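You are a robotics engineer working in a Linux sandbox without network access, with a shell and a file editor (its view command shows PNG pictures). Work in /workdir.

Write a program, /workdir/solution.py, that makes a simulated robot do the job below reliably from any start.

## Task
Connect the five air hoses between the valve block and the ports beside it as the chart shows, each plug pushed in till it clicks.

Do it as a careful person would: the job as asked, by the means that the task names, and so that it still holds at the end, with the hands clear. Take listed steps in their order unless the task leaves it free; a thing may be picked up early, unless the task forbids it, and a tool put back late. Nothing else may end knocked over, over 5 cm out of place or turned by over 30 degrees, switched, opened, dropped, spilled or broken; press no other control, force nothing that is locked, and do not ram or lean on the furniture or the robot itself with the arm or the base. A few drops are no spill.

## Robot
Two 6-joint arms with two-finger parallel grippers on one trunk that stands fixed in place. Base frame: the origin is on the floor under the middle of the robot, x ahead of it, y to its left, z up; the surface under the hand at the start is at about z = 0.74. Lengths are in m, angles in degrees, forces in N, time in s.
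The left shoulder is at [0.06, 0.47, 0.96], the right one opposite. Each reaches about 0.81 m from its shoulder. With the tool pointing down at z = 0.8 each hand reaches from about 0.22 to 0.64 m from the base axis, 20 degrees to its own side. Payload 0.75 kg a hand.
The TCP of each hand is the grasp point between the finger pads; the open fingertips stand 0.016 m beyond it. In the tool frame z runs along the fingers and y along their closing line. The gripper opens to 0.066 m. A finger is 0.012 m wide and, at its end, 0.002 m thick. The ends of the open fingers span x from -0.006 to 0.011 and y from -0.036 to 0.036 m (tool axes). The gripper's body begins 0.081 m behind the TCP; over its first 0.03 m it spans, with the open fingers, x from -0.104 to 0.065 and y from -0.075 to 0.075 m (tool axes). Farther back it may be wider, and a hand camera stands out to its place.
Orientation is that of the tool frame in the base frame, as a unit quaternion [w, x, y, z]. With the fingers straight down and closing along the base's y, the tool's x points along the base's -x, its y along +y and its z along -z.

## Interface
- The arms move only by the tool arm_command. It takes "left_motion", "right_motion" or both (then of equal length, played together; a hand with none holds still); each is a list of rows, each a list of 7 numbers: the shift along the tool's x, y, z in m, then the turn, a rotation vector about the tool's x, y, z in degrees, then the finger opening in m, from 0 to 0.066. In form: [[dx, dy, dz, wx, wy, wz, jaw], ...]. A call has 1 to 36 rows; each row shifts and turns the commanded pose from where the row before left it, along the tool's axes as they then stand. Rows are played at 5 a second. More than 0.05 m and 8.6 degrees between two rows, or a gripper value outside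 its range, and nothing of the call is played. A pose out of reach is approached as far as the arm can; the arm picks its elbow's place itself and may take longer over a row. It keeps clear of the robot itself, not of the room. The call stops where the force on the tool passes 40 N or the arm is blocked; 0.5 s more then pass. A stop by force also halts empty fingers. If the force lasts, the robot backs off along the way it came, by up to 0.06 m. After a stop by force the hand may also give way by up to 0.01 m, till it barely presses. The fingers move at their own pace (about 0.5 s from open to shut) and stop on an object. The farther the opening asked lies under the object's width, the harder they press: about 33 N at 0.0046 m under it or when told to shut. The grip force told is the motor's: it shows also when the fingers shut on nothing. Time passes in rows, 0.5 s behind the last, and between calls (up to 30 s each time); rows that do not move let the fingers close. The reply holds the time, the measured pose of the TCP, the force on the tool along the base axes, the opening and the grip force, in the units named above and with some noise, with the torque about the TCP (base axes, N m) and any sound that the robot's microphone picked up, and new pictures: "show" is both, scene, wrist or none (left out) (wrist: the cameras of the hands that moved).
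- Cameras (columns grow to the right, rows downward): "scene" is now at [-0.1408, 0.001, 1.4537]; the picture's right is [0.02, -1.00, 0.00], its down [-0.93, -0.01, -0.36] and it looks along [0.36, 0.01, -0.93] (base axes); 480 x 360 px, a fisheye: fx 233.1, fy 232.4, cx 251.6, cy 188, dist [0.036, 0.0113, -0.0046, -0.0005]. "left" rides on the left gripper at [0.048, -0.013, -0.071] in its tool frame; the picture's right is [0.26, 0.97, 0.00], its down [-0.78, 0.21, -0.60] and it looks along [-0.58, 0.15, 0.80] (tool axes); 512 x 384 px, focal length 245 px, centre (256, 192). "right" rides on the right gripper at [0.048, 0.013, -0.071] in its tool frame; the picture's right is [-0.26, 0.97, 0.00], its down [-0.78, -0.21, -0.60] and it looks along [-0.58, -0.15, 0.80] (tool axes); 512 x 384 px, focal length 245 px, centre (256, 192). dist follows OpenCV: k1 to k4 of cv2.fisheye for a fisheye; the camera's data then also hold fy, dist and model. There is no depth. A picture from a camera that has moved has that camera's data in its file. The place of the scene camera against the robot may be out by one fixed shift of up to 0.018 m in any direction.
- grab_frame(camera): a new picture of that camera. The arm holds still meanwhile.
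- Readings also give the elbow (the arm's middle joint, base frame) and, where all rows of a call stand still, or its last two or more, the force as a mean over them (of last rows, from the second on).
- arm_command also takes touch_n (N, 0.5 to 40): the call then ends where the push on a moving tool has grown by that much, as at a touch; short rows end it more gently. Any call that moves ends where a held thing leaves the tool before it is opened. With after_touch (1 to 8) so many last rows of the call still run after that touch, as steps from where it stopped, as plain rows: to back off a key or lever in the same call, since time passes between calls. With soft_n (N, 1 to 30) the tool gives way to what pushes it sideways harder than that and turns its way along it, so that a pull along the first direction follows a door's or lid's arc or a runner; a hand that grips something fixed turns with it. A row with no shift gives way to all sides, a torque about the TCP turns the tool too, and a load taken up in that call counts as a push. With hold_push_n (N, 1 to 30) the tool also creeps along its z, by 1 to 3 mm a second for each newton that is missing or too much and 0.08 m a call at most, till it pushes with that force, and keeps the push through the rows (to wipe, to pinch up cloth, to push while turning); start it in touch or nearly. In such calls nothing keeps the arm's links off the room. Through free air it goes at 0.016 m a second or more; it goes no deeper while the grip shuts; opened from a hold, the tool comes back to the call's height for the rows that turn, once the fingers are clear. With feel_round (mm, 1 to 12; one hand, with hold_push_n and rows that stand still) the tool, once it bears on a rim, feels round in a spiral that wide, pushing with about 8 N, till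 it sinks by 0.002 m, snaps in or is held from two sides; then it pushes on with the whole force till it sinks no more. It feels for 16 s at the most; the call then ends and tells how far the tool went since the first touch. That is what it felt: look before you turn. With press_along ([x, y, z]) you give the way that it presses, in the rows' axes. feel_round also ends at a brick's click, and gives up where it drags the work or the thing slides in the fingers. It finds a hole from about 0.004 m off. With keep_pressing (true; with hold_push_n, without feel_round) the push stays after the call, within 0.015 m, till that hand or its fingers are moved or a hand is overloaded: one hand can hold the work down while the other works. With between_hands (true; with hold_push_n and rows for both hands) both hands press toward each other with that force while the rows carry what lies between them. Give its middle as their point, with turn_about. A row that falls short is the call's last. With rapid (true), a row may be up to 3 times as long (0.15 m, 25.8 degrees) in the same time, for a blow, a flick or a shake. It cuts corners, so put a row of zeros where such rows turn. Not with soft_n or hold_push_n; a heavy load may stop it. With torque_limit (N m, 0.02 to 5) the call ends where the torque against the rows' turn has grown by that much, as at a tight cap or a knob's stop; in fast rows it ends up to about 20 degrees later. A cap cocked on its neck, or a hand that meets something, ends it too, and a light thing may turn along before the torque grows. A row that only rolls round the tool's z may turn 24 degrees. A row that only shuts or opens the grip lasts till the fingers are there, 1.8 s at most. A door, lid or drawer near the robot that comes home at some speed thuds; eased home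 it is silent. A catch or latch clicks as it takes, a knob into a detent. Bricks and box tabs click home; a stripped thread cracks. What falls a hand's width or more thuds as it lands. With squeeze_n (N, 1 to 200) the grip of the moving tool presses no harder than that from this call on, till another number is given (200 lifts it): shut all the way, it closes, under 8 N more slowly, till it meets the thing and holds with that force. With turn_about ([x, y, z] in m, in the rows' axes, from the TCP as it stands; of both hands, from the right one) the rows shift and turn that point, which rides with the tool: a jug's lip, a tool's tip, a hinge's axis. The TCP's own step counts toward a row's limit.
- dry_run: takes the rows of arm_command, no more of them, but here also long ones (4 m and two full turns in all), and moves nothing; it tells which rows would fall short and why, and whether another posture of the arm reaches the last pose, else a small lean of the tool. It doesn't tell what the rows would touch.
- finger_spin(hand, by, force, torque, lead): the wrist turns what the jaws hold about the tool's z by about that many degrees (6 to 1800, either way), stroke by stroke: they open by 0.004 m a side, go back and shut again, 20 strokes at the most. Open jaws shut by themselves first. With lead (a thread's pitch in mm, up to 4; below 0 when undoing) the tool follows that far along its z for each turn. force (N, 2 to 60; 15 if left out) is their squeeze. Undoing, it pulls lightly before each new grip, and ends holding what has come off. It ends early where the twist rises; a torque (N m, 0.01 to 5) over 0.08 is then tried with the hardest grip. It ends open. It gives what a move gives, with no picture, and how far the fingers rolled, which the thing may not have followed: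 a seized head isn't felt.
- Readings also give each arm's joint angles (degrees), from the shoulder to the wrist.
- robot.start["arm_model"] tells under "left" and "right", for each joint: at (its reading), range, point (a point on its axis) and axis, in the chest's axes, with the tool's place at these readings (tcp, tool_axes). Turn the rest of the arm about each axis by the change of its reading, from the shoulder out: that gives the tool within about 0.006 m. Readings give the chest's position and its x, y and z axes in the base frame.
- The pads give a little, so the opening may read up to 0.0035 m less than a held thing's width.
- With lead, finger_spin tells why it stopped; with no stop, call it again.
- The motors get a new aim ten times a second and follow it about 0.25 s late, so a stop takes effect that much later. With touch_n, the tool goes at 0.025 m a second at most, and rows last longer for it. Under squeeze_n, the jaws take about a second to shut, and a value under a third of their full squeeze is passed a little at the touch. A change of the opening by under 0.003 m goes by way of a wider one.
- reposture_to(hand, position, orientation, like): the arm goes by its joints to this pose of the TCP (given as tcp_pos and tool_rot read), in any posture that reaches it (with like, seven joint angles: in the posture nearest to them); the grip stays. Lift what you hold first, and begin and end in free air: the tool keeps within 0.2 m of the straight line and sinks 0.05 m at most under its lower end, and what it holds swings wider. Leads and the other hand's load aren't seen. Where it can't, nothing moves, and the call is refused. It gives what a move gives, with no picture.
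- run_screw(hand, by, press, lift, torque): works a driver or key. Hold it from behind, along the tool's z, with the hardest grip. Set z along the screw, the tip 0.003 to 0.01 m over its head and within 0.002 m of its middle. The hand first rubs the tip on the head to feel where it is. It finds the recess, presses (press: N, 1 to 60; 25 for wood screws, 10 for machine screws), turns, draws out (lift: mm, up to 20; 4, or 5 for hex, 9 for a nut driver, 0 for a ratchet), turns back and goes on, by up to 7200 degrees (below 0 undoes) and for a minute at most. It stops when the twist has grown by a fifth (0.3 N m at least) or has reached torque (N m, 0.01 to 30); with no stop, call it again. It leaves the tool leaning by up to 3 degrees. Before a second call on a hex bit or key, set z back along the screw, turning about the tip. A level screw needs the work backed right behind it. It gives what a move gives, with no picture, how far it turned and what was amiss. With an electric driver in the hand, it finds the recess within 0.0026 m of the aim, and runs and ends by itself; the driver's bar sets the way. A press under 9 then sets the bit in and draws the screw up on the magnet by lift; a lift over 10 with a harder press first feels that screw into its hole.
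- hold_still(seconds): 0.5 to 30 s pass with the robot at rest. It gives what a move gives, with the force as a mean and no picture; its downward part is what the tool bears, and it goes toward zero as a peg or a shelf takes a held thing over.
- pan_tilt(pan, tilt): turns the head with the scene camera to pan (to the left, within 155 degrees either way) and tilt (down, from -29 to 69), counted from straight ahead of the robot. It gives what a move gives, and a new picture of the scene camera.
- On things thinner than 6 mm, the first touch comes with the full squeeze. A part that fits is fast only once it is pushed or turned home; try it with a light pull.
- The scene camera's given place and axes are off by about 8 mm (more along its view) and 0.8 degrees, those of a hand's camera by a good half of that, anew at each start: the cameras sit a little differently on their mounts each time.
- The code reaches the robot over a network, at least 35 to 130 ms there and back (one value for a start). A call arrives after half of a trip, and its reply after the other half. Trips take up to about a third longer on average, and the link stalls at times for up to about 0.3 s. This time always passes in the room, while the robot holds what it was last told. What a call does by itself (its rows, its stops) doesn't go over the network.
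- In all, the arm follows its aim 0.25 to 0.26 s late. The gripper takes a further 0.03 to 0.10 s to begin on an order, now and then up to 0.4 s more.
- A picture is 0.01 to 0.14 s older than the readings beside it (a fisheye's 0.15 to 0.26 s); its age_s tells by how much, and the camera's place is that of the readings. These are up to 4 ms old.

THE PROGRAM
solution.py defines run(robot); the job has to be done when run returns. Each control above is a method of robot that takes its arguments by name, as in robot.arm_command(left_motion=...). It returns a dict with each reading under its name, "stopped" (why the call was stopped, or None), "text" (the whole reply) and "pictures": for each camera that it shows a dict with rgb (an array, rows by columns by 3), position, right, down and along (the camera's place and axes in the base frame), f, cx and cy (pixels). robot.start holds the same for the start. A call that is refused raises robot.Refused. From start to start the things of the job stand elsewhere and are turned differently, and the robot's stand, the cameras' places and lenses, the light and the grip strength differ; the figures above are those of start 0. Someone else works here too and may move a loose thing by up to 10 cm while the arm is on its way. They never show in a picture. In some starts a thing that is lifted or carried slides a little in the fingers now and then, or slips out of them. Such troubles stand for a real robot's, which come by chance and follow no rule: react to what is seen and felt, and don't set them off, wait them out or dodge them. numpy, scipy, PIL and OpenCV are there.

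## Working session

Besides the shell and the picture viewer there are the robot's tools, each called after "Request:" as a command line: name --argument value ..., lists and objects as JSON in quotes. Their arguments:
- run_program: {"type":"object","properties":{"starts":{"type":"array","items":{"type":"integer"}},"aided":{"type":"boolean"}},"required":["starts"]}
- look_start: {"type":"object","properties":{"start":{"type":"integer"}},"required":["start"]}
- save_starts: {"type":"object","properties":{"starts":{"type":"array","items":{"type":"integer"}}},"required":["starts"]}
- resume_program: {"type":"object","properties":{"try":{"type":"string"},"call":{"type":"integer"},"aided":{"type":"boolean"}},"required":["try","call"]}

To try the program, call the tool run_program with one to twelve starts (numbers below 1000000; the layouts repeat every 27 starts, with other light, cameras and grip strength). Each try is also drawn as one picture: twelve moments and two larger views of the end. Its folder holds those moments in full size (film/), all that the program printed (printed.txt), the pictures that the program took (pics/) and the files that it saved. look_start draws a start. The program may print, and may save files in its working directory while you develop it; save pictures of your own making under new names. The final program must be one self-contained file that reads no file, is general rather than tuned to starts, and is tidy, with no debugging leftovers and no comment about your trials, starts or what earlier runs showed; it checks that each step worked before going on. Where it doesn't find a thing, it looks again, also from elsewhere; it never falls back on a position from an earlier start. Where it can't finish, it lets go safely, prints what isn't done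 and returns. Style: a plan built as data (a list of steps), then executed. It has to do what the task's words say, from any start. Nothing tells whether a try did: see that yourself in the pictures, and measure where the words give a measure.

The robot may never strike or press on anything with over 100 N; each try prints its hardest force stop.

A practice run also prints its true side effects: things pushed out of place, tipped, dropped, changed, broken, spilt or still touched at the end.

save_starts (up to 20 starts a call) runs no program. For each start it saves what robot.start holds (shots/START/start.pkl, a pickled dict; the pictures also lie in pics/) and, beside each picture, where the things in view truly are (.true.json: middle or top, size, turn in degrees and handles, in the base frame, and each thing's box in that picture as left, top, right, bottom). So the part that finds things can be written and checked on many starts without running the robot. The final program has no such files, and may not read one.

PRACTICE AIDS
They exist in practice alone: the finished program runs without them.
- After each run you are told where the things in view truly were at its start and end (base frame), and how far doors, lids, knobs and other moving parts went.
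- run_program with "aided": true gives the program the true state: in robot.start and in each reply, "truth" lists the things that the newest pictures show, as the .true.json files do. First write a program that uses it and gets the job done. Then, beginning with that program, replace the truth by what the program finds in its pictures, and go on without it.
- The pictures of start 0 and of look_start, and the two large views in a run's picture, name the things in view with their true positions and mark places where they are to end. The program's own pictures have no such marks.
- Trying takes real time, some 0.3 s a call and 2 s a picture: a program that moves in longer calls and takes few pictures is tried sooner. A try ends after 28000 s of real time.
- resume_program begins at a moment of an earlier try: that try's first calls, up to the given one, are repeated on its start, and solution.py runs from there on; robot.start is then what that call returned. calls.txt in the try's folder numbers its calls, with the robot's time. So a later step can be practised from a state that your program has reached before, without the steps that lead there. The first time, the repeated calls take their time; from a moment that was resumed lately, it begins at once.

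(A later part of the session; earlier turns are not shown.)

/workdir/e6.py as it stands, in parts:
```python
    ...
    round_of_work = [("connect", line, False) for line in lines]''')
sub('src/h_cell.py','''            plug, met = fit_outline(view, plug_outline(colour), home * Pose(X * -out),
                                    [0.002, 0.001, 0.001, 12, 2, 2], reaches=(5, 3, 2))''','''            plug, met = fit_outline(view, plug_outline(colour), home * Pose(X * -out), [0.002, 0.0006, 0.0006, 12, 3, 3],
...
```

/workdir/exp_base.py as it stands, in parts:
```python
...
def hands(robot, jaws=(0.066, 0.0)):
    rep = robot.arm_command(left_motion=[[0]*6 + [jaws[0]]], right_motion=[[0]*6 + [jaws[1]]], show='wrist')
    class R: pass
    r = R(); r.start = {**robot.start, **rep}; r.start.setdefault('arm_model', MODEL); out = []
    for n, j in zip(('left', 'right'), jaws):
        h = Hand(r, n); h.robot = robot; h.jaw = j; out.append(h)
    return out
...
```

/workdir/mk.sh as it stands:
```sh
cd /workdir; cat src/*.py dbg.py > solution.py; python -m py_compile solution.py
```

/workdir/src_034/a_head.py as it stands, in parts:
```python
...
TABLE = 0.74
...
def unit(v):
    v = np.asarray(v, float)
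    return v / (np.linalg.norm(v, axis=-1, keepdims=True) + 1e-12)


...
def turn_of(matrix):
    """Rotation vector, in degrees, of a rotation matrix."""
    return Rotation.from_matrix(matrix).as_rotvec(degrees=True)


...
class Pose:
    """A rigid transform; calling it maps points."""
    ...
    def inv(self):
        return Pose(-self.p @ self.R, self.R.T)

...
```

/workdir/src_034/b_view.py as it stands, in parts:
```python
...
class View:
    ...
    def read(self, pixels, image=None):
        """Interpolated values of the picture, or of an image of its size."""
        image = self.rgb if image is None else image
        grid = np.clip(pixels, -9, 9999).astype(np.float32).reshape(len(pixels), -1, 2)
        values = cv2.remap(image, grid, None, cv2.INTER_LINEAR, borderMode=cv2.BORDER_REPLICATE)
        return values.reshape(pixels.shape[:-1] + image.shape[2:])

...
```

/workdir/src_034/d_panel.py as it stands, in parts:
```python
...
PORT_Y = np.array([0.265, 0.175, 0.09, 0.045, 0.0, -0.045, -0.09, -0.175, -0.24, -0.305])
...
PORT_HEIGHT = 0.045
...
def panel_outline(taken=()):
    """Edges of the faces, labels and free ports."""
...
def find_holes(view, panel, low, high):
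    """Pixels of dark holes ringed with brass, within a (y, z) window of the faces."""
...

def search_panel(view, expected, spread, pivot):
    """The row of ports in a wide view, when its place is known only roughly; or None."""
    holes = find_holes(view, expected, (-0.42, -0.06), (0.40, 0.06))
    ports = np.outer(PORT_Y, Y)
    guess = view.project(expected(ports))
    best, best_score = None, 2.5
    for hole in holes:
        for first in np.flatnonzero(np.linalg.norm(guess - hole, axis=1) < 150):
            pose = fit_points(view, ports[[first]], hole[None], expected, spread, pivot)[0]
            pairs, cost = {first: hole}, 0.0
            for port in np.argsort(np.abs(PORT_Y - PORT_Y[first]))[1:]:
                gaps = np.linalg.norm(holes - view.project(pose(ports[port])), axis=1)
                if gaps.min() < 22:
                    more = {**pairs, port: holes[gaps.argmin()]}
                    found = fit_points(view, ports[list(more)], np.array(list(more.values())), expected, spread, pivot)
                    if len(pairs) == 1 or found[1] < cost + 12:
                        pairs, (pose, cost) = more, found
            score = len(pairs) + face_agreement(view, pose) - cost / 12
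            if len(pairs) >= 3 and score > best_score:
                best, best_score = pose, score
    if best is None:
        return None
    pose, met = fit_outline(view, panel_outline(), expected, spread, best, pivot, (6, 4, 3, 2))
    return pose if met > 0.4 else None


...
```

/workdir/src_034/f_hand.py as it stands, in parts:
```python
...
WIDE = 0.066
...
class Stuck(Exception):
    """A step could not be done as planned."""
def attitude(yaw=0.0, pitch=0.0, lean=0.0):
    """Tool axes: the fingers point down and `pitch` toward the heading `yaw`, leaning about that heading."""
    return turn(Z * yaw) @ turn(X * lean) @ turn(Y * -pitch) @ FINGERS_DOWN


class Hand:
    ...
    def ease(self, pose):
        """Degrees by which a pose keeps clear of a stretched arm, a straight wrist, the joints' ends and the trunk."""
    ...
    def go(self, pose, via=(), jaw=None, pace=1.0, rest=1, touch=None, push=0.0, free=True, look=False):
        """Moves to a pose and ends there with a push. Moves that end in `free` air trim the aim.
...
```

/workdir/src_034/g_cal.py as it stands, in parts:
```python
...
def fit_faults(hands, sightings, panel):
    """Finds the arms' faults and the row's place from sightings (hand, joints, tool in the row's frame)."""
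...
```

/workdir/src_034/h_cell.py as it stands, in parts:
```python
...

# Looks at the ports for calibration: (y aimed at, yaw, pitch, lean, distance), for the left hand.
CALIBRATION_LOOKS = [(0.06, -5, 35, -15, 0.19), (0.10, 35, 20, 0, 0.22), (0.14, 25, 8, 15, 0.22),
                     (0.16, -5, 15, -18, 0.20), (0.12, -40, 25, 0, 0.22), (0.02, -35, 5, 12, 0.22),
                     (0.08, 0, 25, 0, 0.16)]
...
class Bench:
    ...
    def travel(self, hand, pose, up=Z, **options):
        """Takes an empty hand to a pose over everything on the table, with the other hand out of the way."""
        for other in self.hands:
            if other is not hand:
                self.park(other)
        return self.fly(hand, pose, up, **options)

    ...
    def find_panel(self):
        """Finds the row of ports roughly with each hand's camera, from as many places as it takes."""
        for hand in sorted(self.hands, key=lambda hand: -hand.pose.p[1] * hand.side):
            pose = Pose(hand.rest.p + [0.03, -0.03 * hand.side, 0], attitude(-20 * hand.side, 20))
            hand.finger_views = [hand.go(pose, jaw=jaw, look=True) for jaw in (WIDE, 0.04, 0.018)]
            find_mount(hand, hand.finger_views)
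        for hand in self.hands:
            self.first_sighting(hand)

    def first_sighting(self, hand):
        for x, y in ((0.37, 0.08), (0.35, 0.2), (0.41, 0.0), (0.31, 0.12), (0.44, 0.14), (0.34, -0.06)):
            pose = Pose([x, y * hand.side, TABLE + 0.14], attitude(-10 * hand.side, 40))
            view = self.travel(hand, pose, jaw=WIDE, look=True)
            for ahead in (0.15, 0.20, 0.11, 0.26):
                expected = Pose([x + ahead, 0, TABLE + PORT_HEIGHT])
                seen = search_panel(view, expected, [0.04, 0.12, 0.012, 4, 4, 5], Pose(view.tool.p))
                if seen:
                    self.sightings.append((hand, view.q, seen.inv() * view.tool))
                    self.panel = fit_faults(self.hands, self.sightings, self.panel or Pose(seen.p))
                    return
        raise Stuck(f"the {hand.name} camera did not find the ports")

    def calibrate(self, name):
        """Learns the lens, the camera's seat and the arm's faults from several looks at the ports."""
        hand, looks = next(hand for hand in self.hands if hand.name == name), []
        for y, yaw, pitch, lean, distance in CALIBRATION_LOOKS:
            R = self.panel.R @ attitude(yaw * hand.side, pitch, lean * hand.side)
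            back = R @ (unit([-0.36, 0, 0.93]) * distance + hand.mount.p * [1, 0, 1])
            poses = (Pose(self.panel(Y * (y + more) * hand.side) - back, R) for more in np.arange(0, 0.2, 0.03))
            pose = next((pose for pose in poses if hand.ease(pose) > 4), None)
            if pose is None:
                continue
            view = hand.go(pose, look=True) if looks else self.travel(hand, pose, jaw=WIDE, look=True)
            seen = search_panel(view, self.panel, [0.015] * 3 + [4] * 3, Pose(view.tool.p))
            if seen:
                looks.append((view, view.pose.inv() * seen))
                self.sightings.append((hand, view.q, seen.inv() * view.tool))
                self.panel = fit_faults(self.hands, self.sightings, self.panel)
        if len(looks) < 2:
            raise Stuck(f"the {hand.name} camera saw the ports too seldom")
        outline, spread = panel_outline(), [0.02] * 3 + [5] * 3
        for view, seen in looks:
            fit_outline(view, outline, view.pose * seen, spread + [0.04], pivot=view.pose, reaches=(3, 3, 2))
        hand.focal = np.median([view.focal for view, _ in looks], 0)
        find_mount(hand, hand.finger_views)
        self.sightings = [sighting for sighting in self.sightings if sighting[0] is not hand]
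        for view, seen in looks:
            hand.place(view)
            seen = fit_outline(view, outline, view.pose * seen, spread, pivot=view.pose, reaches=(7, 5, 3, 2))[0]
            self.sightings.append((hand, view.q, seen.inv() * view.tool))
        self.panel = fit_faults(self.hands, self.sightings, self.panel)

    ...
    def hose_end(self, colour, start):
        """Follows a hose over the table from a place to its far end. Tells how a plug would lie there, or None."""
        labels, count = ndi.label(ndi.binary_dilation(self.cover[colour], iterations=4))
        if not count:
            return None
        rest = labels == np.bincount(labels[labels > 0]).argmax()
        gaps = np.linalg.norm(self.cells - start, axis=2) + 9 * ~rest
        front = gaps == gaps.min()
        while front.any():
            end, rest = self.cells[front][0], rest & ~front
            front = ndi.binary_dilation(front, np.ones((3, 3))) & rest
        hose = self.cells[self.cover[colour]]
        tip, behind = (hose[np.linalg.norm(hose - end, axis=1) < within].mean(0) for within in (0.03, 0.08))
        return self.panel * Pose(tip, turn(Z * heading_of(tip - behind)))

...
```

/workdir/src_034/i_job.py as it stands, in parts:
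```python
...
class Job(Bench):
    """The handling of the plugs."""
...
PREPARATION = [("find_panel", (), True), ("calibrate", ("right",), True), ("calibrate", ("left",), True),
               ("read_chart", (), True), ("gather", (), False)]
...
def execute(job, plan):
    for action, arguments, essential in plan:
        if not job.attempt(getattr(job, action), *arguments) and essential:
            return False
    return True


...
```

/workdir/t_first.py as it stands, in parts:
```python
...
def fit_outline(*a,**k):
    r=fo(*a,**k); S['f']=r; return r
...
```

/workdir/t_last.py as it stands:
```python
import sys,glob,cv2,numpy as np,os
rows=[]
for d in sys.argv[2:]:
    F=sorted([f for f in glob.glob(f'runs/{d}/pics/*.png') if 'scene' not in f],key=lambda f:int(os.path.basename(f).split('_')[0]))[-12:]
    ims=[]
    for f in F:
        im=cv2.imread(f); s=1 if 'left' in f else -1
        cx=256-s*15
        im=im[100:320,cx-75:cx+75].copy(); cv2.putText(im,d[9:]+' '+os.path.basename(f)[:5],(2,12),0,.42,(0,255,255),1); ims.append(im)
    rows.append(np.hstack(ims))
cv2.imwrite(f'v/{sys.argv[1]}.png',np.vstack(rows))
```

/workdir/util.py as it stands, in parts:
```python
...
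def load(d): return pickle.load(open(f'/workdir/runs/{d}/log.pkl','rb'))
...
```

```bash
cd /workdir && python - <<'E'
p='src/d_panel.py'; s=open(p).read()
s=s.replace('''def search_panel(view, expected, spread, pivot):
    """The row of ports in a wide view, when its place is known only roughly; or None."""
    holes = find_holes(view, expected, (-0.42, -0.06), (0.40, 0.06))
    ports = np.outer(PORT_Y, Y)
''','''def search_panel(view, expected, spread):
    """The row of ports in a wide view, when its place is known only roughly; and how much of its outline is met."""
    holes = find_holes(view, expected, (-0.42, -0.06), (0.40, 0.06))
    ports, pivot = np.outer(PORT_Y, Y), Pose(view.tool.p)
''')
s=s.replace('''        return None
    pose, met = fit_outline(view, panel_outline(), expected, spread, best, pivot, (6, 4, 3, 2))
    return pose if met > 0.4 else None
''','''        return expected, 0.0
    return fit_outline(view, panel_outline(), expected, spread, best, pivot, (6, 4, 3, 2))
''')
open(p,'w').write(s)
p='src/h_cell.py'; s=open(p).read()
s=s.replace('''# Looks at the ports for calibration:''','''# Places (x, y) from which the left hand seeks the ports at first.
SIGHTING_PLACES = [(0.37, 0.08), (0.35, 0.2), (0.41, 0.0), (0.31, 0.12), (0.44, 0.14), (0.34, -0.06)]
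# Looks at the ports for calibration:''')
a=s.index("    def first_sighting("); b=s.index("        outline, spread = panel_outline(), [0.02]")
s=s[:a]+'''    def add_sighting(self, hand, view, seen):
        self.sightings.append((hand, view.q, seen.inv() * view.tool))
        self.panel = fit_faults(self.hands, self.sightings, self.panel or Pose(seen.p))

    def first_sighting(self, hand, places):
        """Finds the ports afresh with a hand's camera. With each place tried in vain, a poorer fit will do."""
        self.sightings = [sighting for sighting in self.sightings if sighting[0] is not hand]
        hand.faults = np.zeros_like(hand.faults)
        for tries, (x, y) in enumerate(places):
            pose = Pose([x, y * hand.side, TABLE + 0.14], attitude(-10 * hand.side, 40))
            view = self.travel(hand, pose, jaw=WIDE, look=True)
            guesses = [Pose([x + ahead, 0, TABLE + PORT_HEIGHT]) for ahead in (0.11, 0.15, 0.20, 0.26)]
            seen, met = max((search_panel(view, guess, [0.04, 0.12, 0.012, 4, 4, 5]) for guess in guesses),
                            key=lambda fit: fit[1])
            if met > 0.64 - 0.05 * tries:
                return self.add_sighting(hand, view, seen)
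        raise Stuck(f"the {hand.name} camera did not find the ports")

    def look_round(self, hand):
        """Looks at the ports from several sides. Gives the views that show them, with their pose from the camera."""
        looks = []
        for y, yaw, pitch, lean, distance in CALIBRATION_LOOKS:
            R = self.panel.R @ attitude(yaw * hand.side, pitch, lean * hand.side)
            back = R @ (unit([-0.36, 0, 0.93]) * distance + hand.mount.p * [1, 0, 1])
            poses = (Pose(self.panel(Y * (y + more) * hand.side) - back, R) for more in np.arange(0, 0.2, 0.03))
            pose = next((pose for pose in poses if hand.ease(pose) > 4), None)
            if pose is None:
                continue
            view = hand.go(pose, look=True) if looks else self.travel(hand, pose, jaw=WIDE, look=True)
            seen, met = search_panel(view, self.panel, [0.015] * 3 + [4] * 3)
            if met > 0.4:
                looks.append((view, view.pose.inv() * seen))
                self.add_sighting(hand, view, seen)
        return looks

    def calibrate(self, name):
        """Learns the lens, the camera's seat and the arm's faults from several looks at the ports."""
        hand = next(hand for hand in self.hands if hand.name == name)
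        looks, places = self.look_round(hand), SIGHTING_PLACES
        while len(looks) < 2:
            places = places[2:]
            self.first_sighting(hand, places)
            looks += self.look_round(hand)
'''+s[b:]
s=s.replace("            self.first_sighting(hand)\n","            self.first_sighting(hand, SIGHTING_PLACES)\n")
open(p,'w').write(s)
E
cat > t_prep.py <<'E'
# replays find_panel + calibrate on the logged runs with the given source
import glob,time,pickle,sys,os
exec(''.join(open(f).read() for f in sorted(glob.glob('src/*.py'))))
np.set_printoptions(precision=0,suppress=True)
class End(Exception): pass
class Replay:
    Refused=type('Refused',(Exception,),{})
    def __init__(s,d): s.L=pickle.load(open(d,'rb')); s.start=s.L[0][2]; s.i=0
    def __getattr__(s,n):
        def f(**k):
            if k.get('show')=='wrist':
                name='left' if 'left_motion' in k else 'right'; j=s.i+1
                while j<len(s.L) and not s.L[j][2].get('pictures'): j+=1
                if j<len(s.L) and name in s.L[j][2]['pictures']: s.i=j
                elif name not in s.L[s.i][2]['pictures']:
                    while j<len(s.L) and name not in s.L[j][2].get('pictures',{}): j+=1
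                    if j>=len(s.L): raise End
                    s.i=j
            return s.L[s.i][2]|{'stopped':None,'text':''}
        return f
sp=search_panel
def search_panel(*a):
    r=sp(*a); out.append('%d'%round(100*r[1])); return r
for d in sorted(glob.glob('prep/*'))[::-1][int(sys.argv[1])::2]:
    R=Replay(d); job=Job(R); out=[]
    try:
        for st in PREPARATION[:3]: execute(job,[st]); out.append('|')
    except End: out.append('end')
    print(d[14:-4],*out,job.panel.p*1e3,round(turn_of(job.panel.R)[2],1),flush=True)
E
(OMP_NUM_THREADS=1 timeout 560 python t_prep.py 0 > /tmp/f0 2>&1 &  OMP_NUM_THREADS=1 timeout 560 python t_prep.py 1 > /tmp/f1 2>&1; wait); cat /tmp/f0 /tmp/f1
```

```text
272 0 50 86 86 0 76 76 76 | 79 68 82 82 78 74 74 | 80 0 80 82 77 | [ 562. -120.  782.] 0.2
240 0 87 87 87 0 76 76 76 | 76 79 67 80 81 76 76 | 79 0 82 81 83 | [ 557. -120.  782.] 0.1
198 79 79 79 28 82 82 82 82 | 78 79 67 81 84 79 77 | 80 81 0 78 79 57 77 | [512. -17. 782.] 0.3
174 39 86 86 86 80 80 80 80 | 81 70 81 84 80 78 | 79 81 0 82 82 0 79 | [ 508. -118.  782.] 0.0
169 39 86 86 86 75 75 75 75 | 74 75 61 76 79 72 75 | 79 79 0 79 80 83 78 | [ 510. -120.  782.] 0.2
141 76 76 76 76 77 77 77 77 | 75 78 63 78 80 76 75 | 77 78 0 76 76 73 76 | [513. -18. 782.] 0.1
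139 80 80 80 0 75 75 75 13 | 75 78 64 76 77 74 72 | 79 81 0 83 82 83 77 | [506. -21. 782.] -0.6
136 77 77 77 0 85 85 85 85 | 77 79 72 81 84 79 78 | 81 70 78 79 77 78 | [502.  87. 783.] 1.1
171 79 79 79 79 80 80 80 80 | 80 80 68 81 83 77 76 | 80 81 0 78 78 78 79 | [512. -17. 781.] 0.3
151 73 73 73 21 78 78 78 0 | 75 80 61 77 79 73 72 | 75 80 0 75 75 74 75 | [502.  31. 782.] 0.3
146 79 79 79 79 78 78 78 0 | 77 81 68 81 81 79 76 | 78 81 0 81 80 79 79 | [507. -73. 782.] -0.2
144 79 79 79 28 79 79 79 79 | 80 80 67 82 83 80 79 | 80 82 0 79 79 77 78 | [512. -18. 782.] 0.2
144 79 79 79 25 79 79 79 79 | 79 81 67 82 83 80 79 | 80 83 0 79 79 76 79 | [512. -18. 782.] 0.2
124 77 77 77 24 77 77 77 0 | 76 79 61 76 78 72 75 | 78 84 72 81 81 82 79 | [503.  30. 782.] 0.4
122 82 82 82 82 80 80 80 0 | 78 79 63 82 84 78 77 | 79 82 0 84 82 83 78 | [504.  25. 781.] -0.2
120 89 89 89 89 80 80 80 80 | 82 67 84 84 80 76 | 79 81 0 84 80 0 79 | [ 507. -117.  782.] 0.1
245 0 17 87 87 0 81 81 81 | 76 81 70 83 86 82 78 | 78 0 84 83 0 78 | [ 562. -120.  782.] 0.3
218 0 48 86 86 0 74 74 74 | 79 65 79 80 76 76 76 | 81 0 73 69 75 | [ 562. -120.  783.] 0.2
175 74 75 75 0 80 80 80 36 | 77 83 69 84 85 81 77 | 75 77 0 75 74 72 75 | [506. -15. 782.] 0.6
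173 80 80 80 80 77 77 77 0 | 77 81 69 81 80 78 78 | 79 82 0 83 80 79 79 | [507. -73. 782.] -0.2
143 81 81 81 0 79 79 79 0 | 79 82 69 80 81 78 78 | 80 83 0 81 81 82 81 | [502. -22. 782.] -0.1
140 80 80 80 80 78 78 78 0 | 75 81 67 81 84 79 76 | 78 79 0 80 79 79 79 | [510. -77. 782.] -0.1
137 0 0 80 80 0 79 79 79 | 78 83 68 83 85 82 76 | 77 0 80 78 0 74 | [ 562. -120.  782.] 0.3
135 80 80 80 0 78 78 78 21 | 77 80 67 79 81 75 76 | 79 83 0 81 82 77 79 | [501. -17. 782.] 0.5
152 80 80 80 18 82 82 82 34 | 75 75 0 78 79 76 77 | 79 83 68 79 82 81 79 | [505.  80. 782.] -0.4
148 81 81 81 0 72 72 72 38 | 73 75 61 75 78 44 74 | 79 84 73 83 81 81 78 | [506. -16. 782.] 0.6
145 79 79 79 79 76 76 76 0 | 76 80 66 81 81 78 73 | 77 80 0 83 81 81 77 | [511. -24. 782.] -0.4
130 72 80 80 80 80 81 81 30 | 76 81 68 80 84 79 76 | 78 79 0 80 77 75 78 | [509. -17. 782.] 0.7
125 74 74 74 14 82 82 82 35 | 75 71 0 75 79 70 75 | 77 80 61 76 77 72 78 | [505.  81. 782.] -0.3
123 80 80 80 80 78 78 78 14 | 77 80 66 80 83 77 76 | 80 81 0 82 81 81 79 | [507. -26. 782.] -0.3
121 80 80 80 0 78 78 78 39 | 76 81 67 79 82 77 75 | 80 82 0 82 80 80 79 | [506. -16. 782.] 0.5
119 81 81 81 0 78 78 78 15 | 77 79 66 80 84 78 78 | 79 81 0 83 81 80 79 | [506. -73. 782.] -0.3
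```

```bash
cd /workdir && sh mk.sh && cat >> solution.py <<'E'
PREPARATION = PREPARATION[:4]
def work_plan(lines): return []
_cal = Job.calibrate
def cal2(s, name):
    h = s.hands[name == 'right']
    if name == 'left': h.faults = h.faults + np.r_[2.8, 2.1, 3, -6.4, 8, 6.8, 0.6, np.zeros(6)]
    return _cal(s, name)
Job.calibrate = cal2
_lr = Job.look_round
def lr(s, h):
    r = _lr(s, h); print('looks', h.name, len(r)); return r
Job.look_round = lr
E
python t_last.py a 035_start212 035_start213 035_start214 035_start215 && python t_last.py b 035_start216 035_start217 035_start219 035_start220 && python t_last.py c 035_start223 035_start225 035_start226
```

```text
(no output)
```

Request:
run_program --starts '[218]' --aided true

```text
start 218: the program ran to its end; ended at 128 s after 36 calls; force stops 0; side effects: none; picture: runs/037_start218/film.png
truly, at the start (base frame, m): blue air hose middle [0.536, -0.12, 0.743]; blue hose plug middle [0.552, 0.112, 0.748], turned 176.0 degrees; blue hose plug middle [0.519, -0.353, 0.748], turned 176.0 degrees; white air hose middle [0.48, -0.129, 0.743]; white hose plug middle [0.476, 0.104, 0.748], turned -179.0 degrees; white hose plug middle [0.485, -0.362, 0.748], turned -179.0 degrees; red air hose middle [0.413, -0.046, 0.743]; red hose plug middle [0.417, 0.187, 0.748], turned 179.0 degrees; red hose plug middle [0.409, -0.279, 0.748], turned 179.0 degrees; green air hose middle [0.358, -0.244, 0.743]; green hose plug middle [0.387, -0.013, 0.748], turned 173.0 degrees; green hose plug middle [0.329, -0.475, 0.748], turned 173.0 degrees; yellow air hose middle [0.332, -0.125, 0.743]; yellow hose plug middle [0.336, 0.108, 0.748], turned 179.0 degrees; yellow hose plug middle [0.328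, -0.358, 0.748], turned 179.0 degrees
truly, at the end (base frame, m): blue air hose middle [0.536, -0.12, 0.743]; blue hose plug middle [0.552, 0.112, 0.748], turned 176.0 degrees; blue hose plug middle [0.519, -0.353, 0.748], turned 176.0 degrees; white air hose middle [0.48, -0.129, 0.743]; white hose plug middle [0.476, 0.104, 0.748], turned -179.0 degrees; white hose plug middle [0.485, -0.362, 0.748], turned -179.0 degrees; red air hose middle [0.413, -0.046, 0.743]; red hose plug middle [0.417, 0.187, 0.748], turned 179.0 degrees; red hose plug middle [0.409, -0.279, 0.748], turned 179.0 degrees; green air hose middle [0.358, -0.244, 0.743]; green hose plug middle [0.387, -0.013, 0.748], turned 173.0 degrees; green hose plug middle [0.329, -0.475, 0.748], turned 173.0 degrees; yellow air hose middle [0.332, -0.125, 0.743]; yellow hose plug middle [0.336, 0.108, 0.748], turned 179.0 degrees; yellow hose plug middle [0.328, -0.358, 0.748], turned 179.0 degrees; red-banded pack middle [0.357, -0.674, 0.765], turned 0.0 degrees
```

View /workdir/v/b.png

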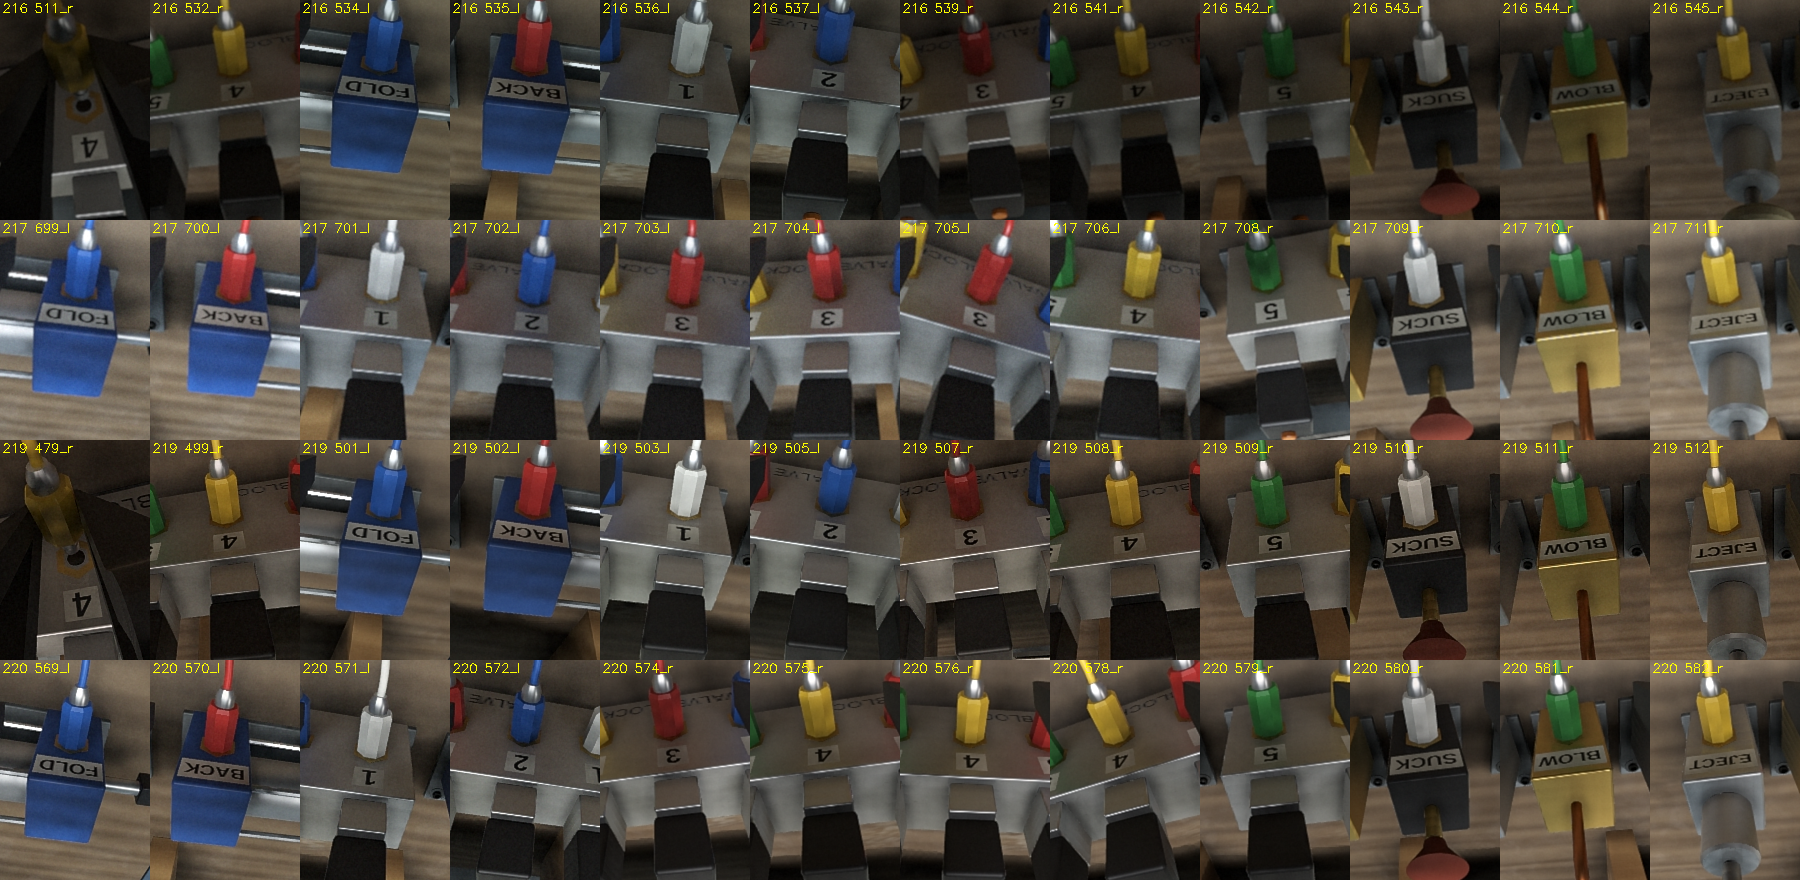

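```bash
cd /workdir && cut -c1-200 runs/037_start218/out.txt | head -12; cat src/*.py > solution.py
```

```text
looks right 7
  18  calibrate -> right n7 panel [ 0.5621 -0.1197  0.7818] 0.3 f243.6 mount[ 51.5  11.4 -68.7] faults[ 0.6  0.4  0.3 -1.  -1.9  2.5 -0.1] max[1.1 0.4 0.5 0.2 0.2 0.2]
looks left 0
looks left 4
  31  calibrate -> left n4 panel [ 0.5624 -0.1202  0.7818] 0.2 f246.3 mount[ 46.6 -13.2 -68.4] faults[-0.1 -0.1  0.2  1.4 -1.2 -1.  -0.8] max[0.2 1.  0.9 0.2 0.2 0.2]
  31  read_chart ()
  35  read_chart -> [('white', '1', 'SUCK'), ('blue', '2', 'FOLD'), ('red', '3', 'BACK'), ('yellow', '4', 'EJECT'), ('green', '5', 'BLOW')]
  35  let_go ()
white hose: NOT connected to 1 and SUCK
blue hose: NOT connected to 2 and FOLD
red hose: NOT connected to 3 and BACK
yellow hose: NOT connected to 4 and EJECT
```

```bash
cd /workdir && python - <<'E'
import re,glob,numpy as np
A=[]
for f in glob.glob('runs/03[23]*/out.txt')+glob.glob('runs/027*/out.txt'):
    for l in open(f):
        if 'feed -> True' in l:
            T=l.split('True')[1].split(); x=[float(t.split(',')[0]) for t in T]; i=[k for k,t in enumerate(T) if '*' in t][0]
            A.append((x[i-1],x[i],max(x[i:])))
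A=np.array(A); print(len(A))
for n,v in (('last step without click, short of end',A[:,2]-A[:,0]),('step with click, short of end',A[:,2]-A[:,1]),('end',A[:,2])): print(n,np.percentile(v,[5,25,50,75,95]).round(1))
E
```

```text
283
last step without click, short of end [1.7 2.2 2.8 4.1 4.7]
step with click, short of end [0.  0.2 0.5 1.2 1.5]
end [12.  12.7 13.2 13.6 14.1]
```

View /workdir/v/a.png

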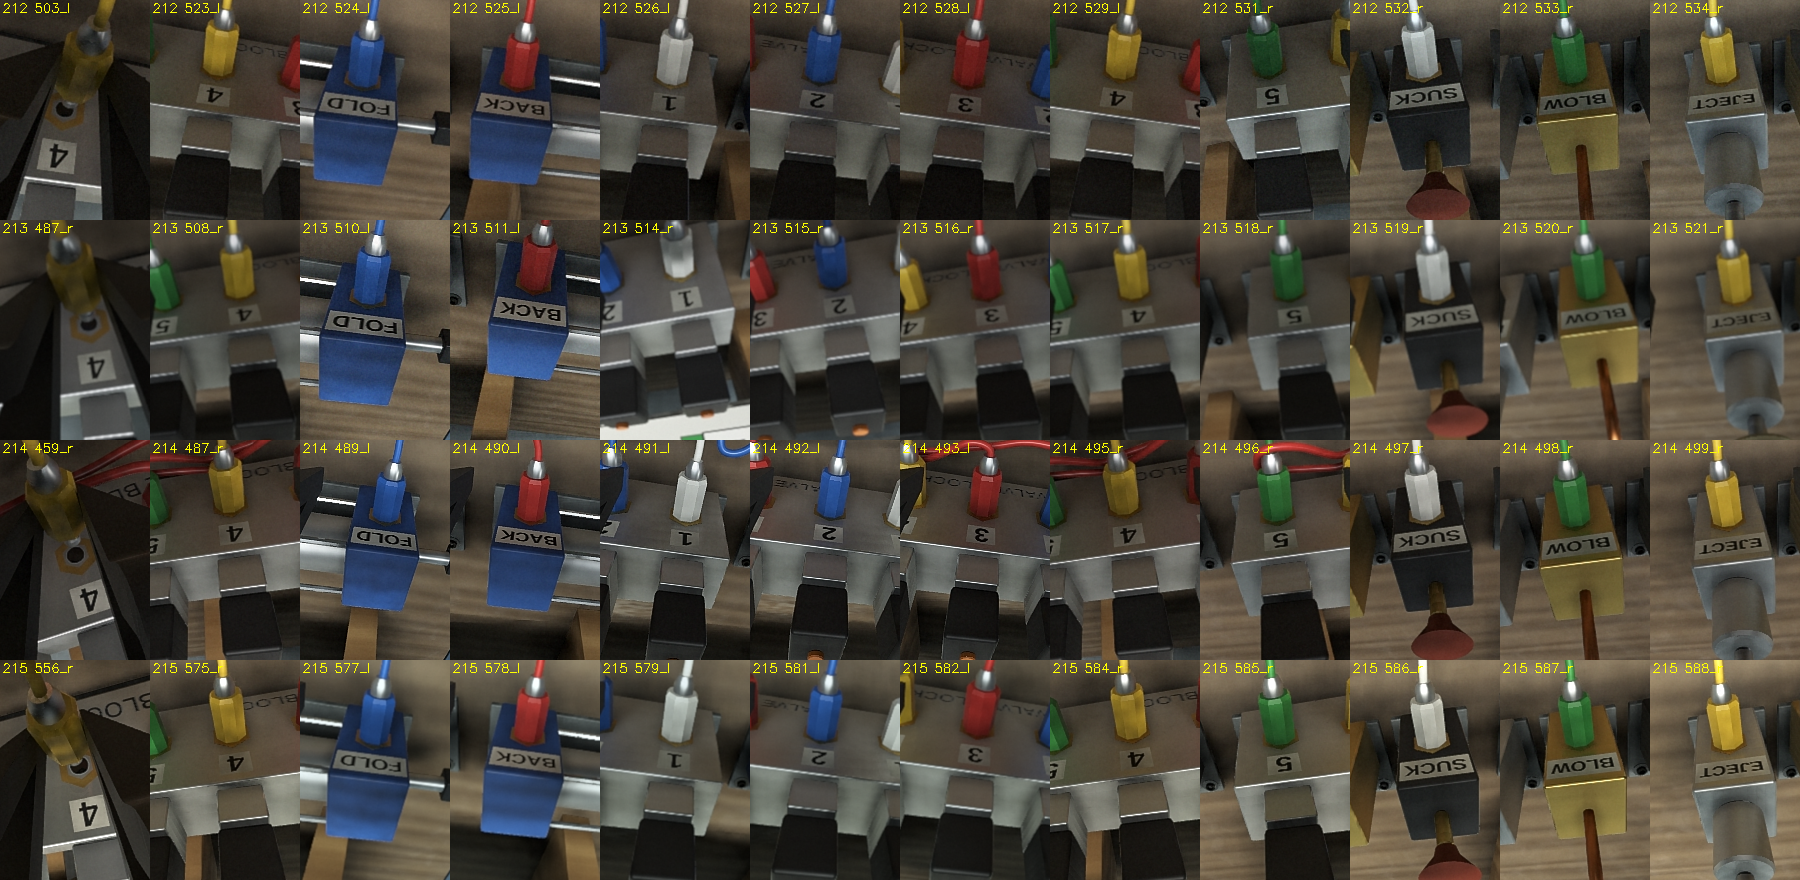

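View /workdir/v/c.png

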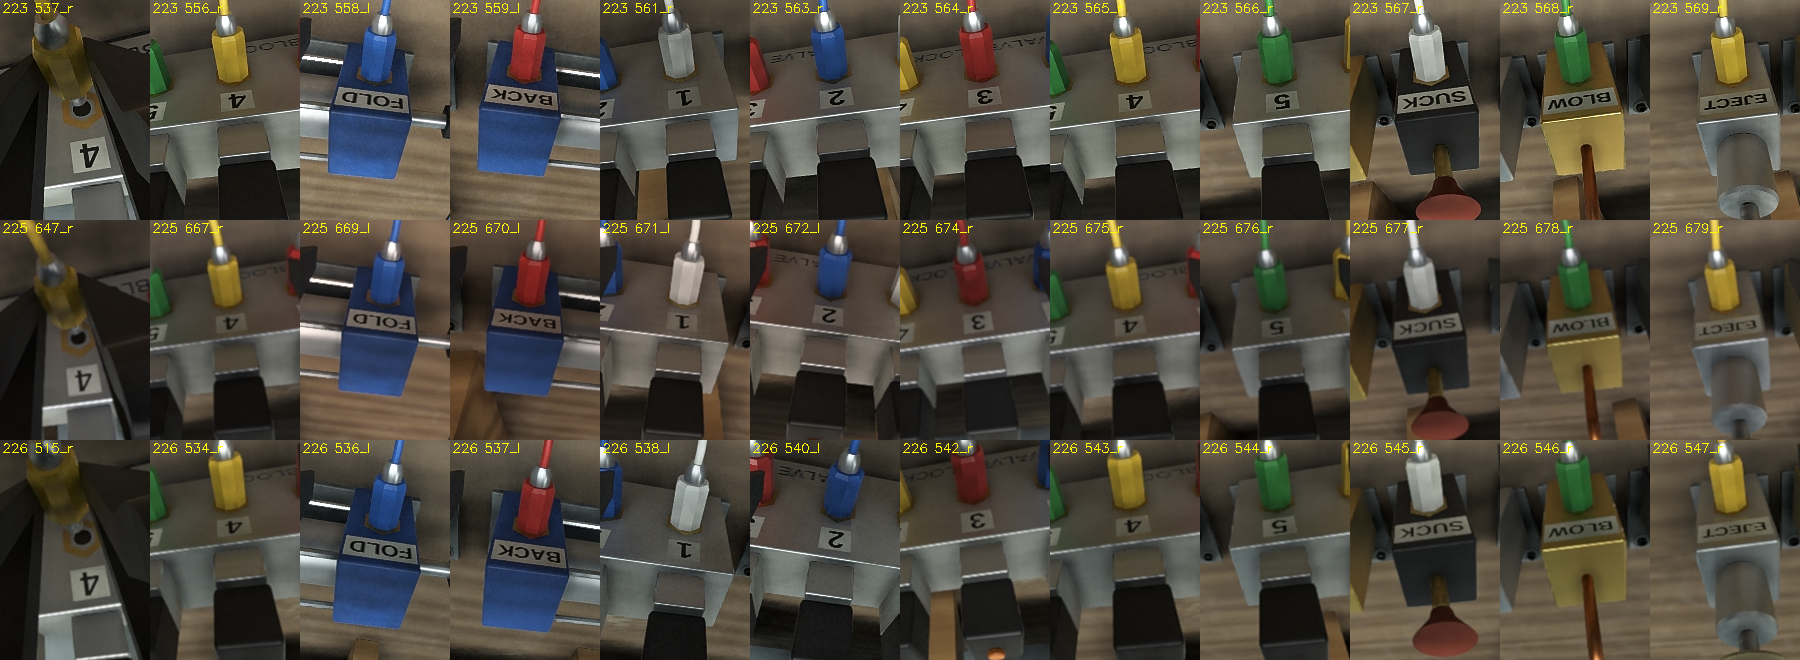

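```bash
cd /workdir && cp -r src src_038 && cat src/*.py > solution.py && cp solution.py final_038.py && python -m py_compile solution.py && awk 'length>120' solution.py | wc -l; grep -c "harness\|pickle\|truth" solution.py
```

```text
0
0
```

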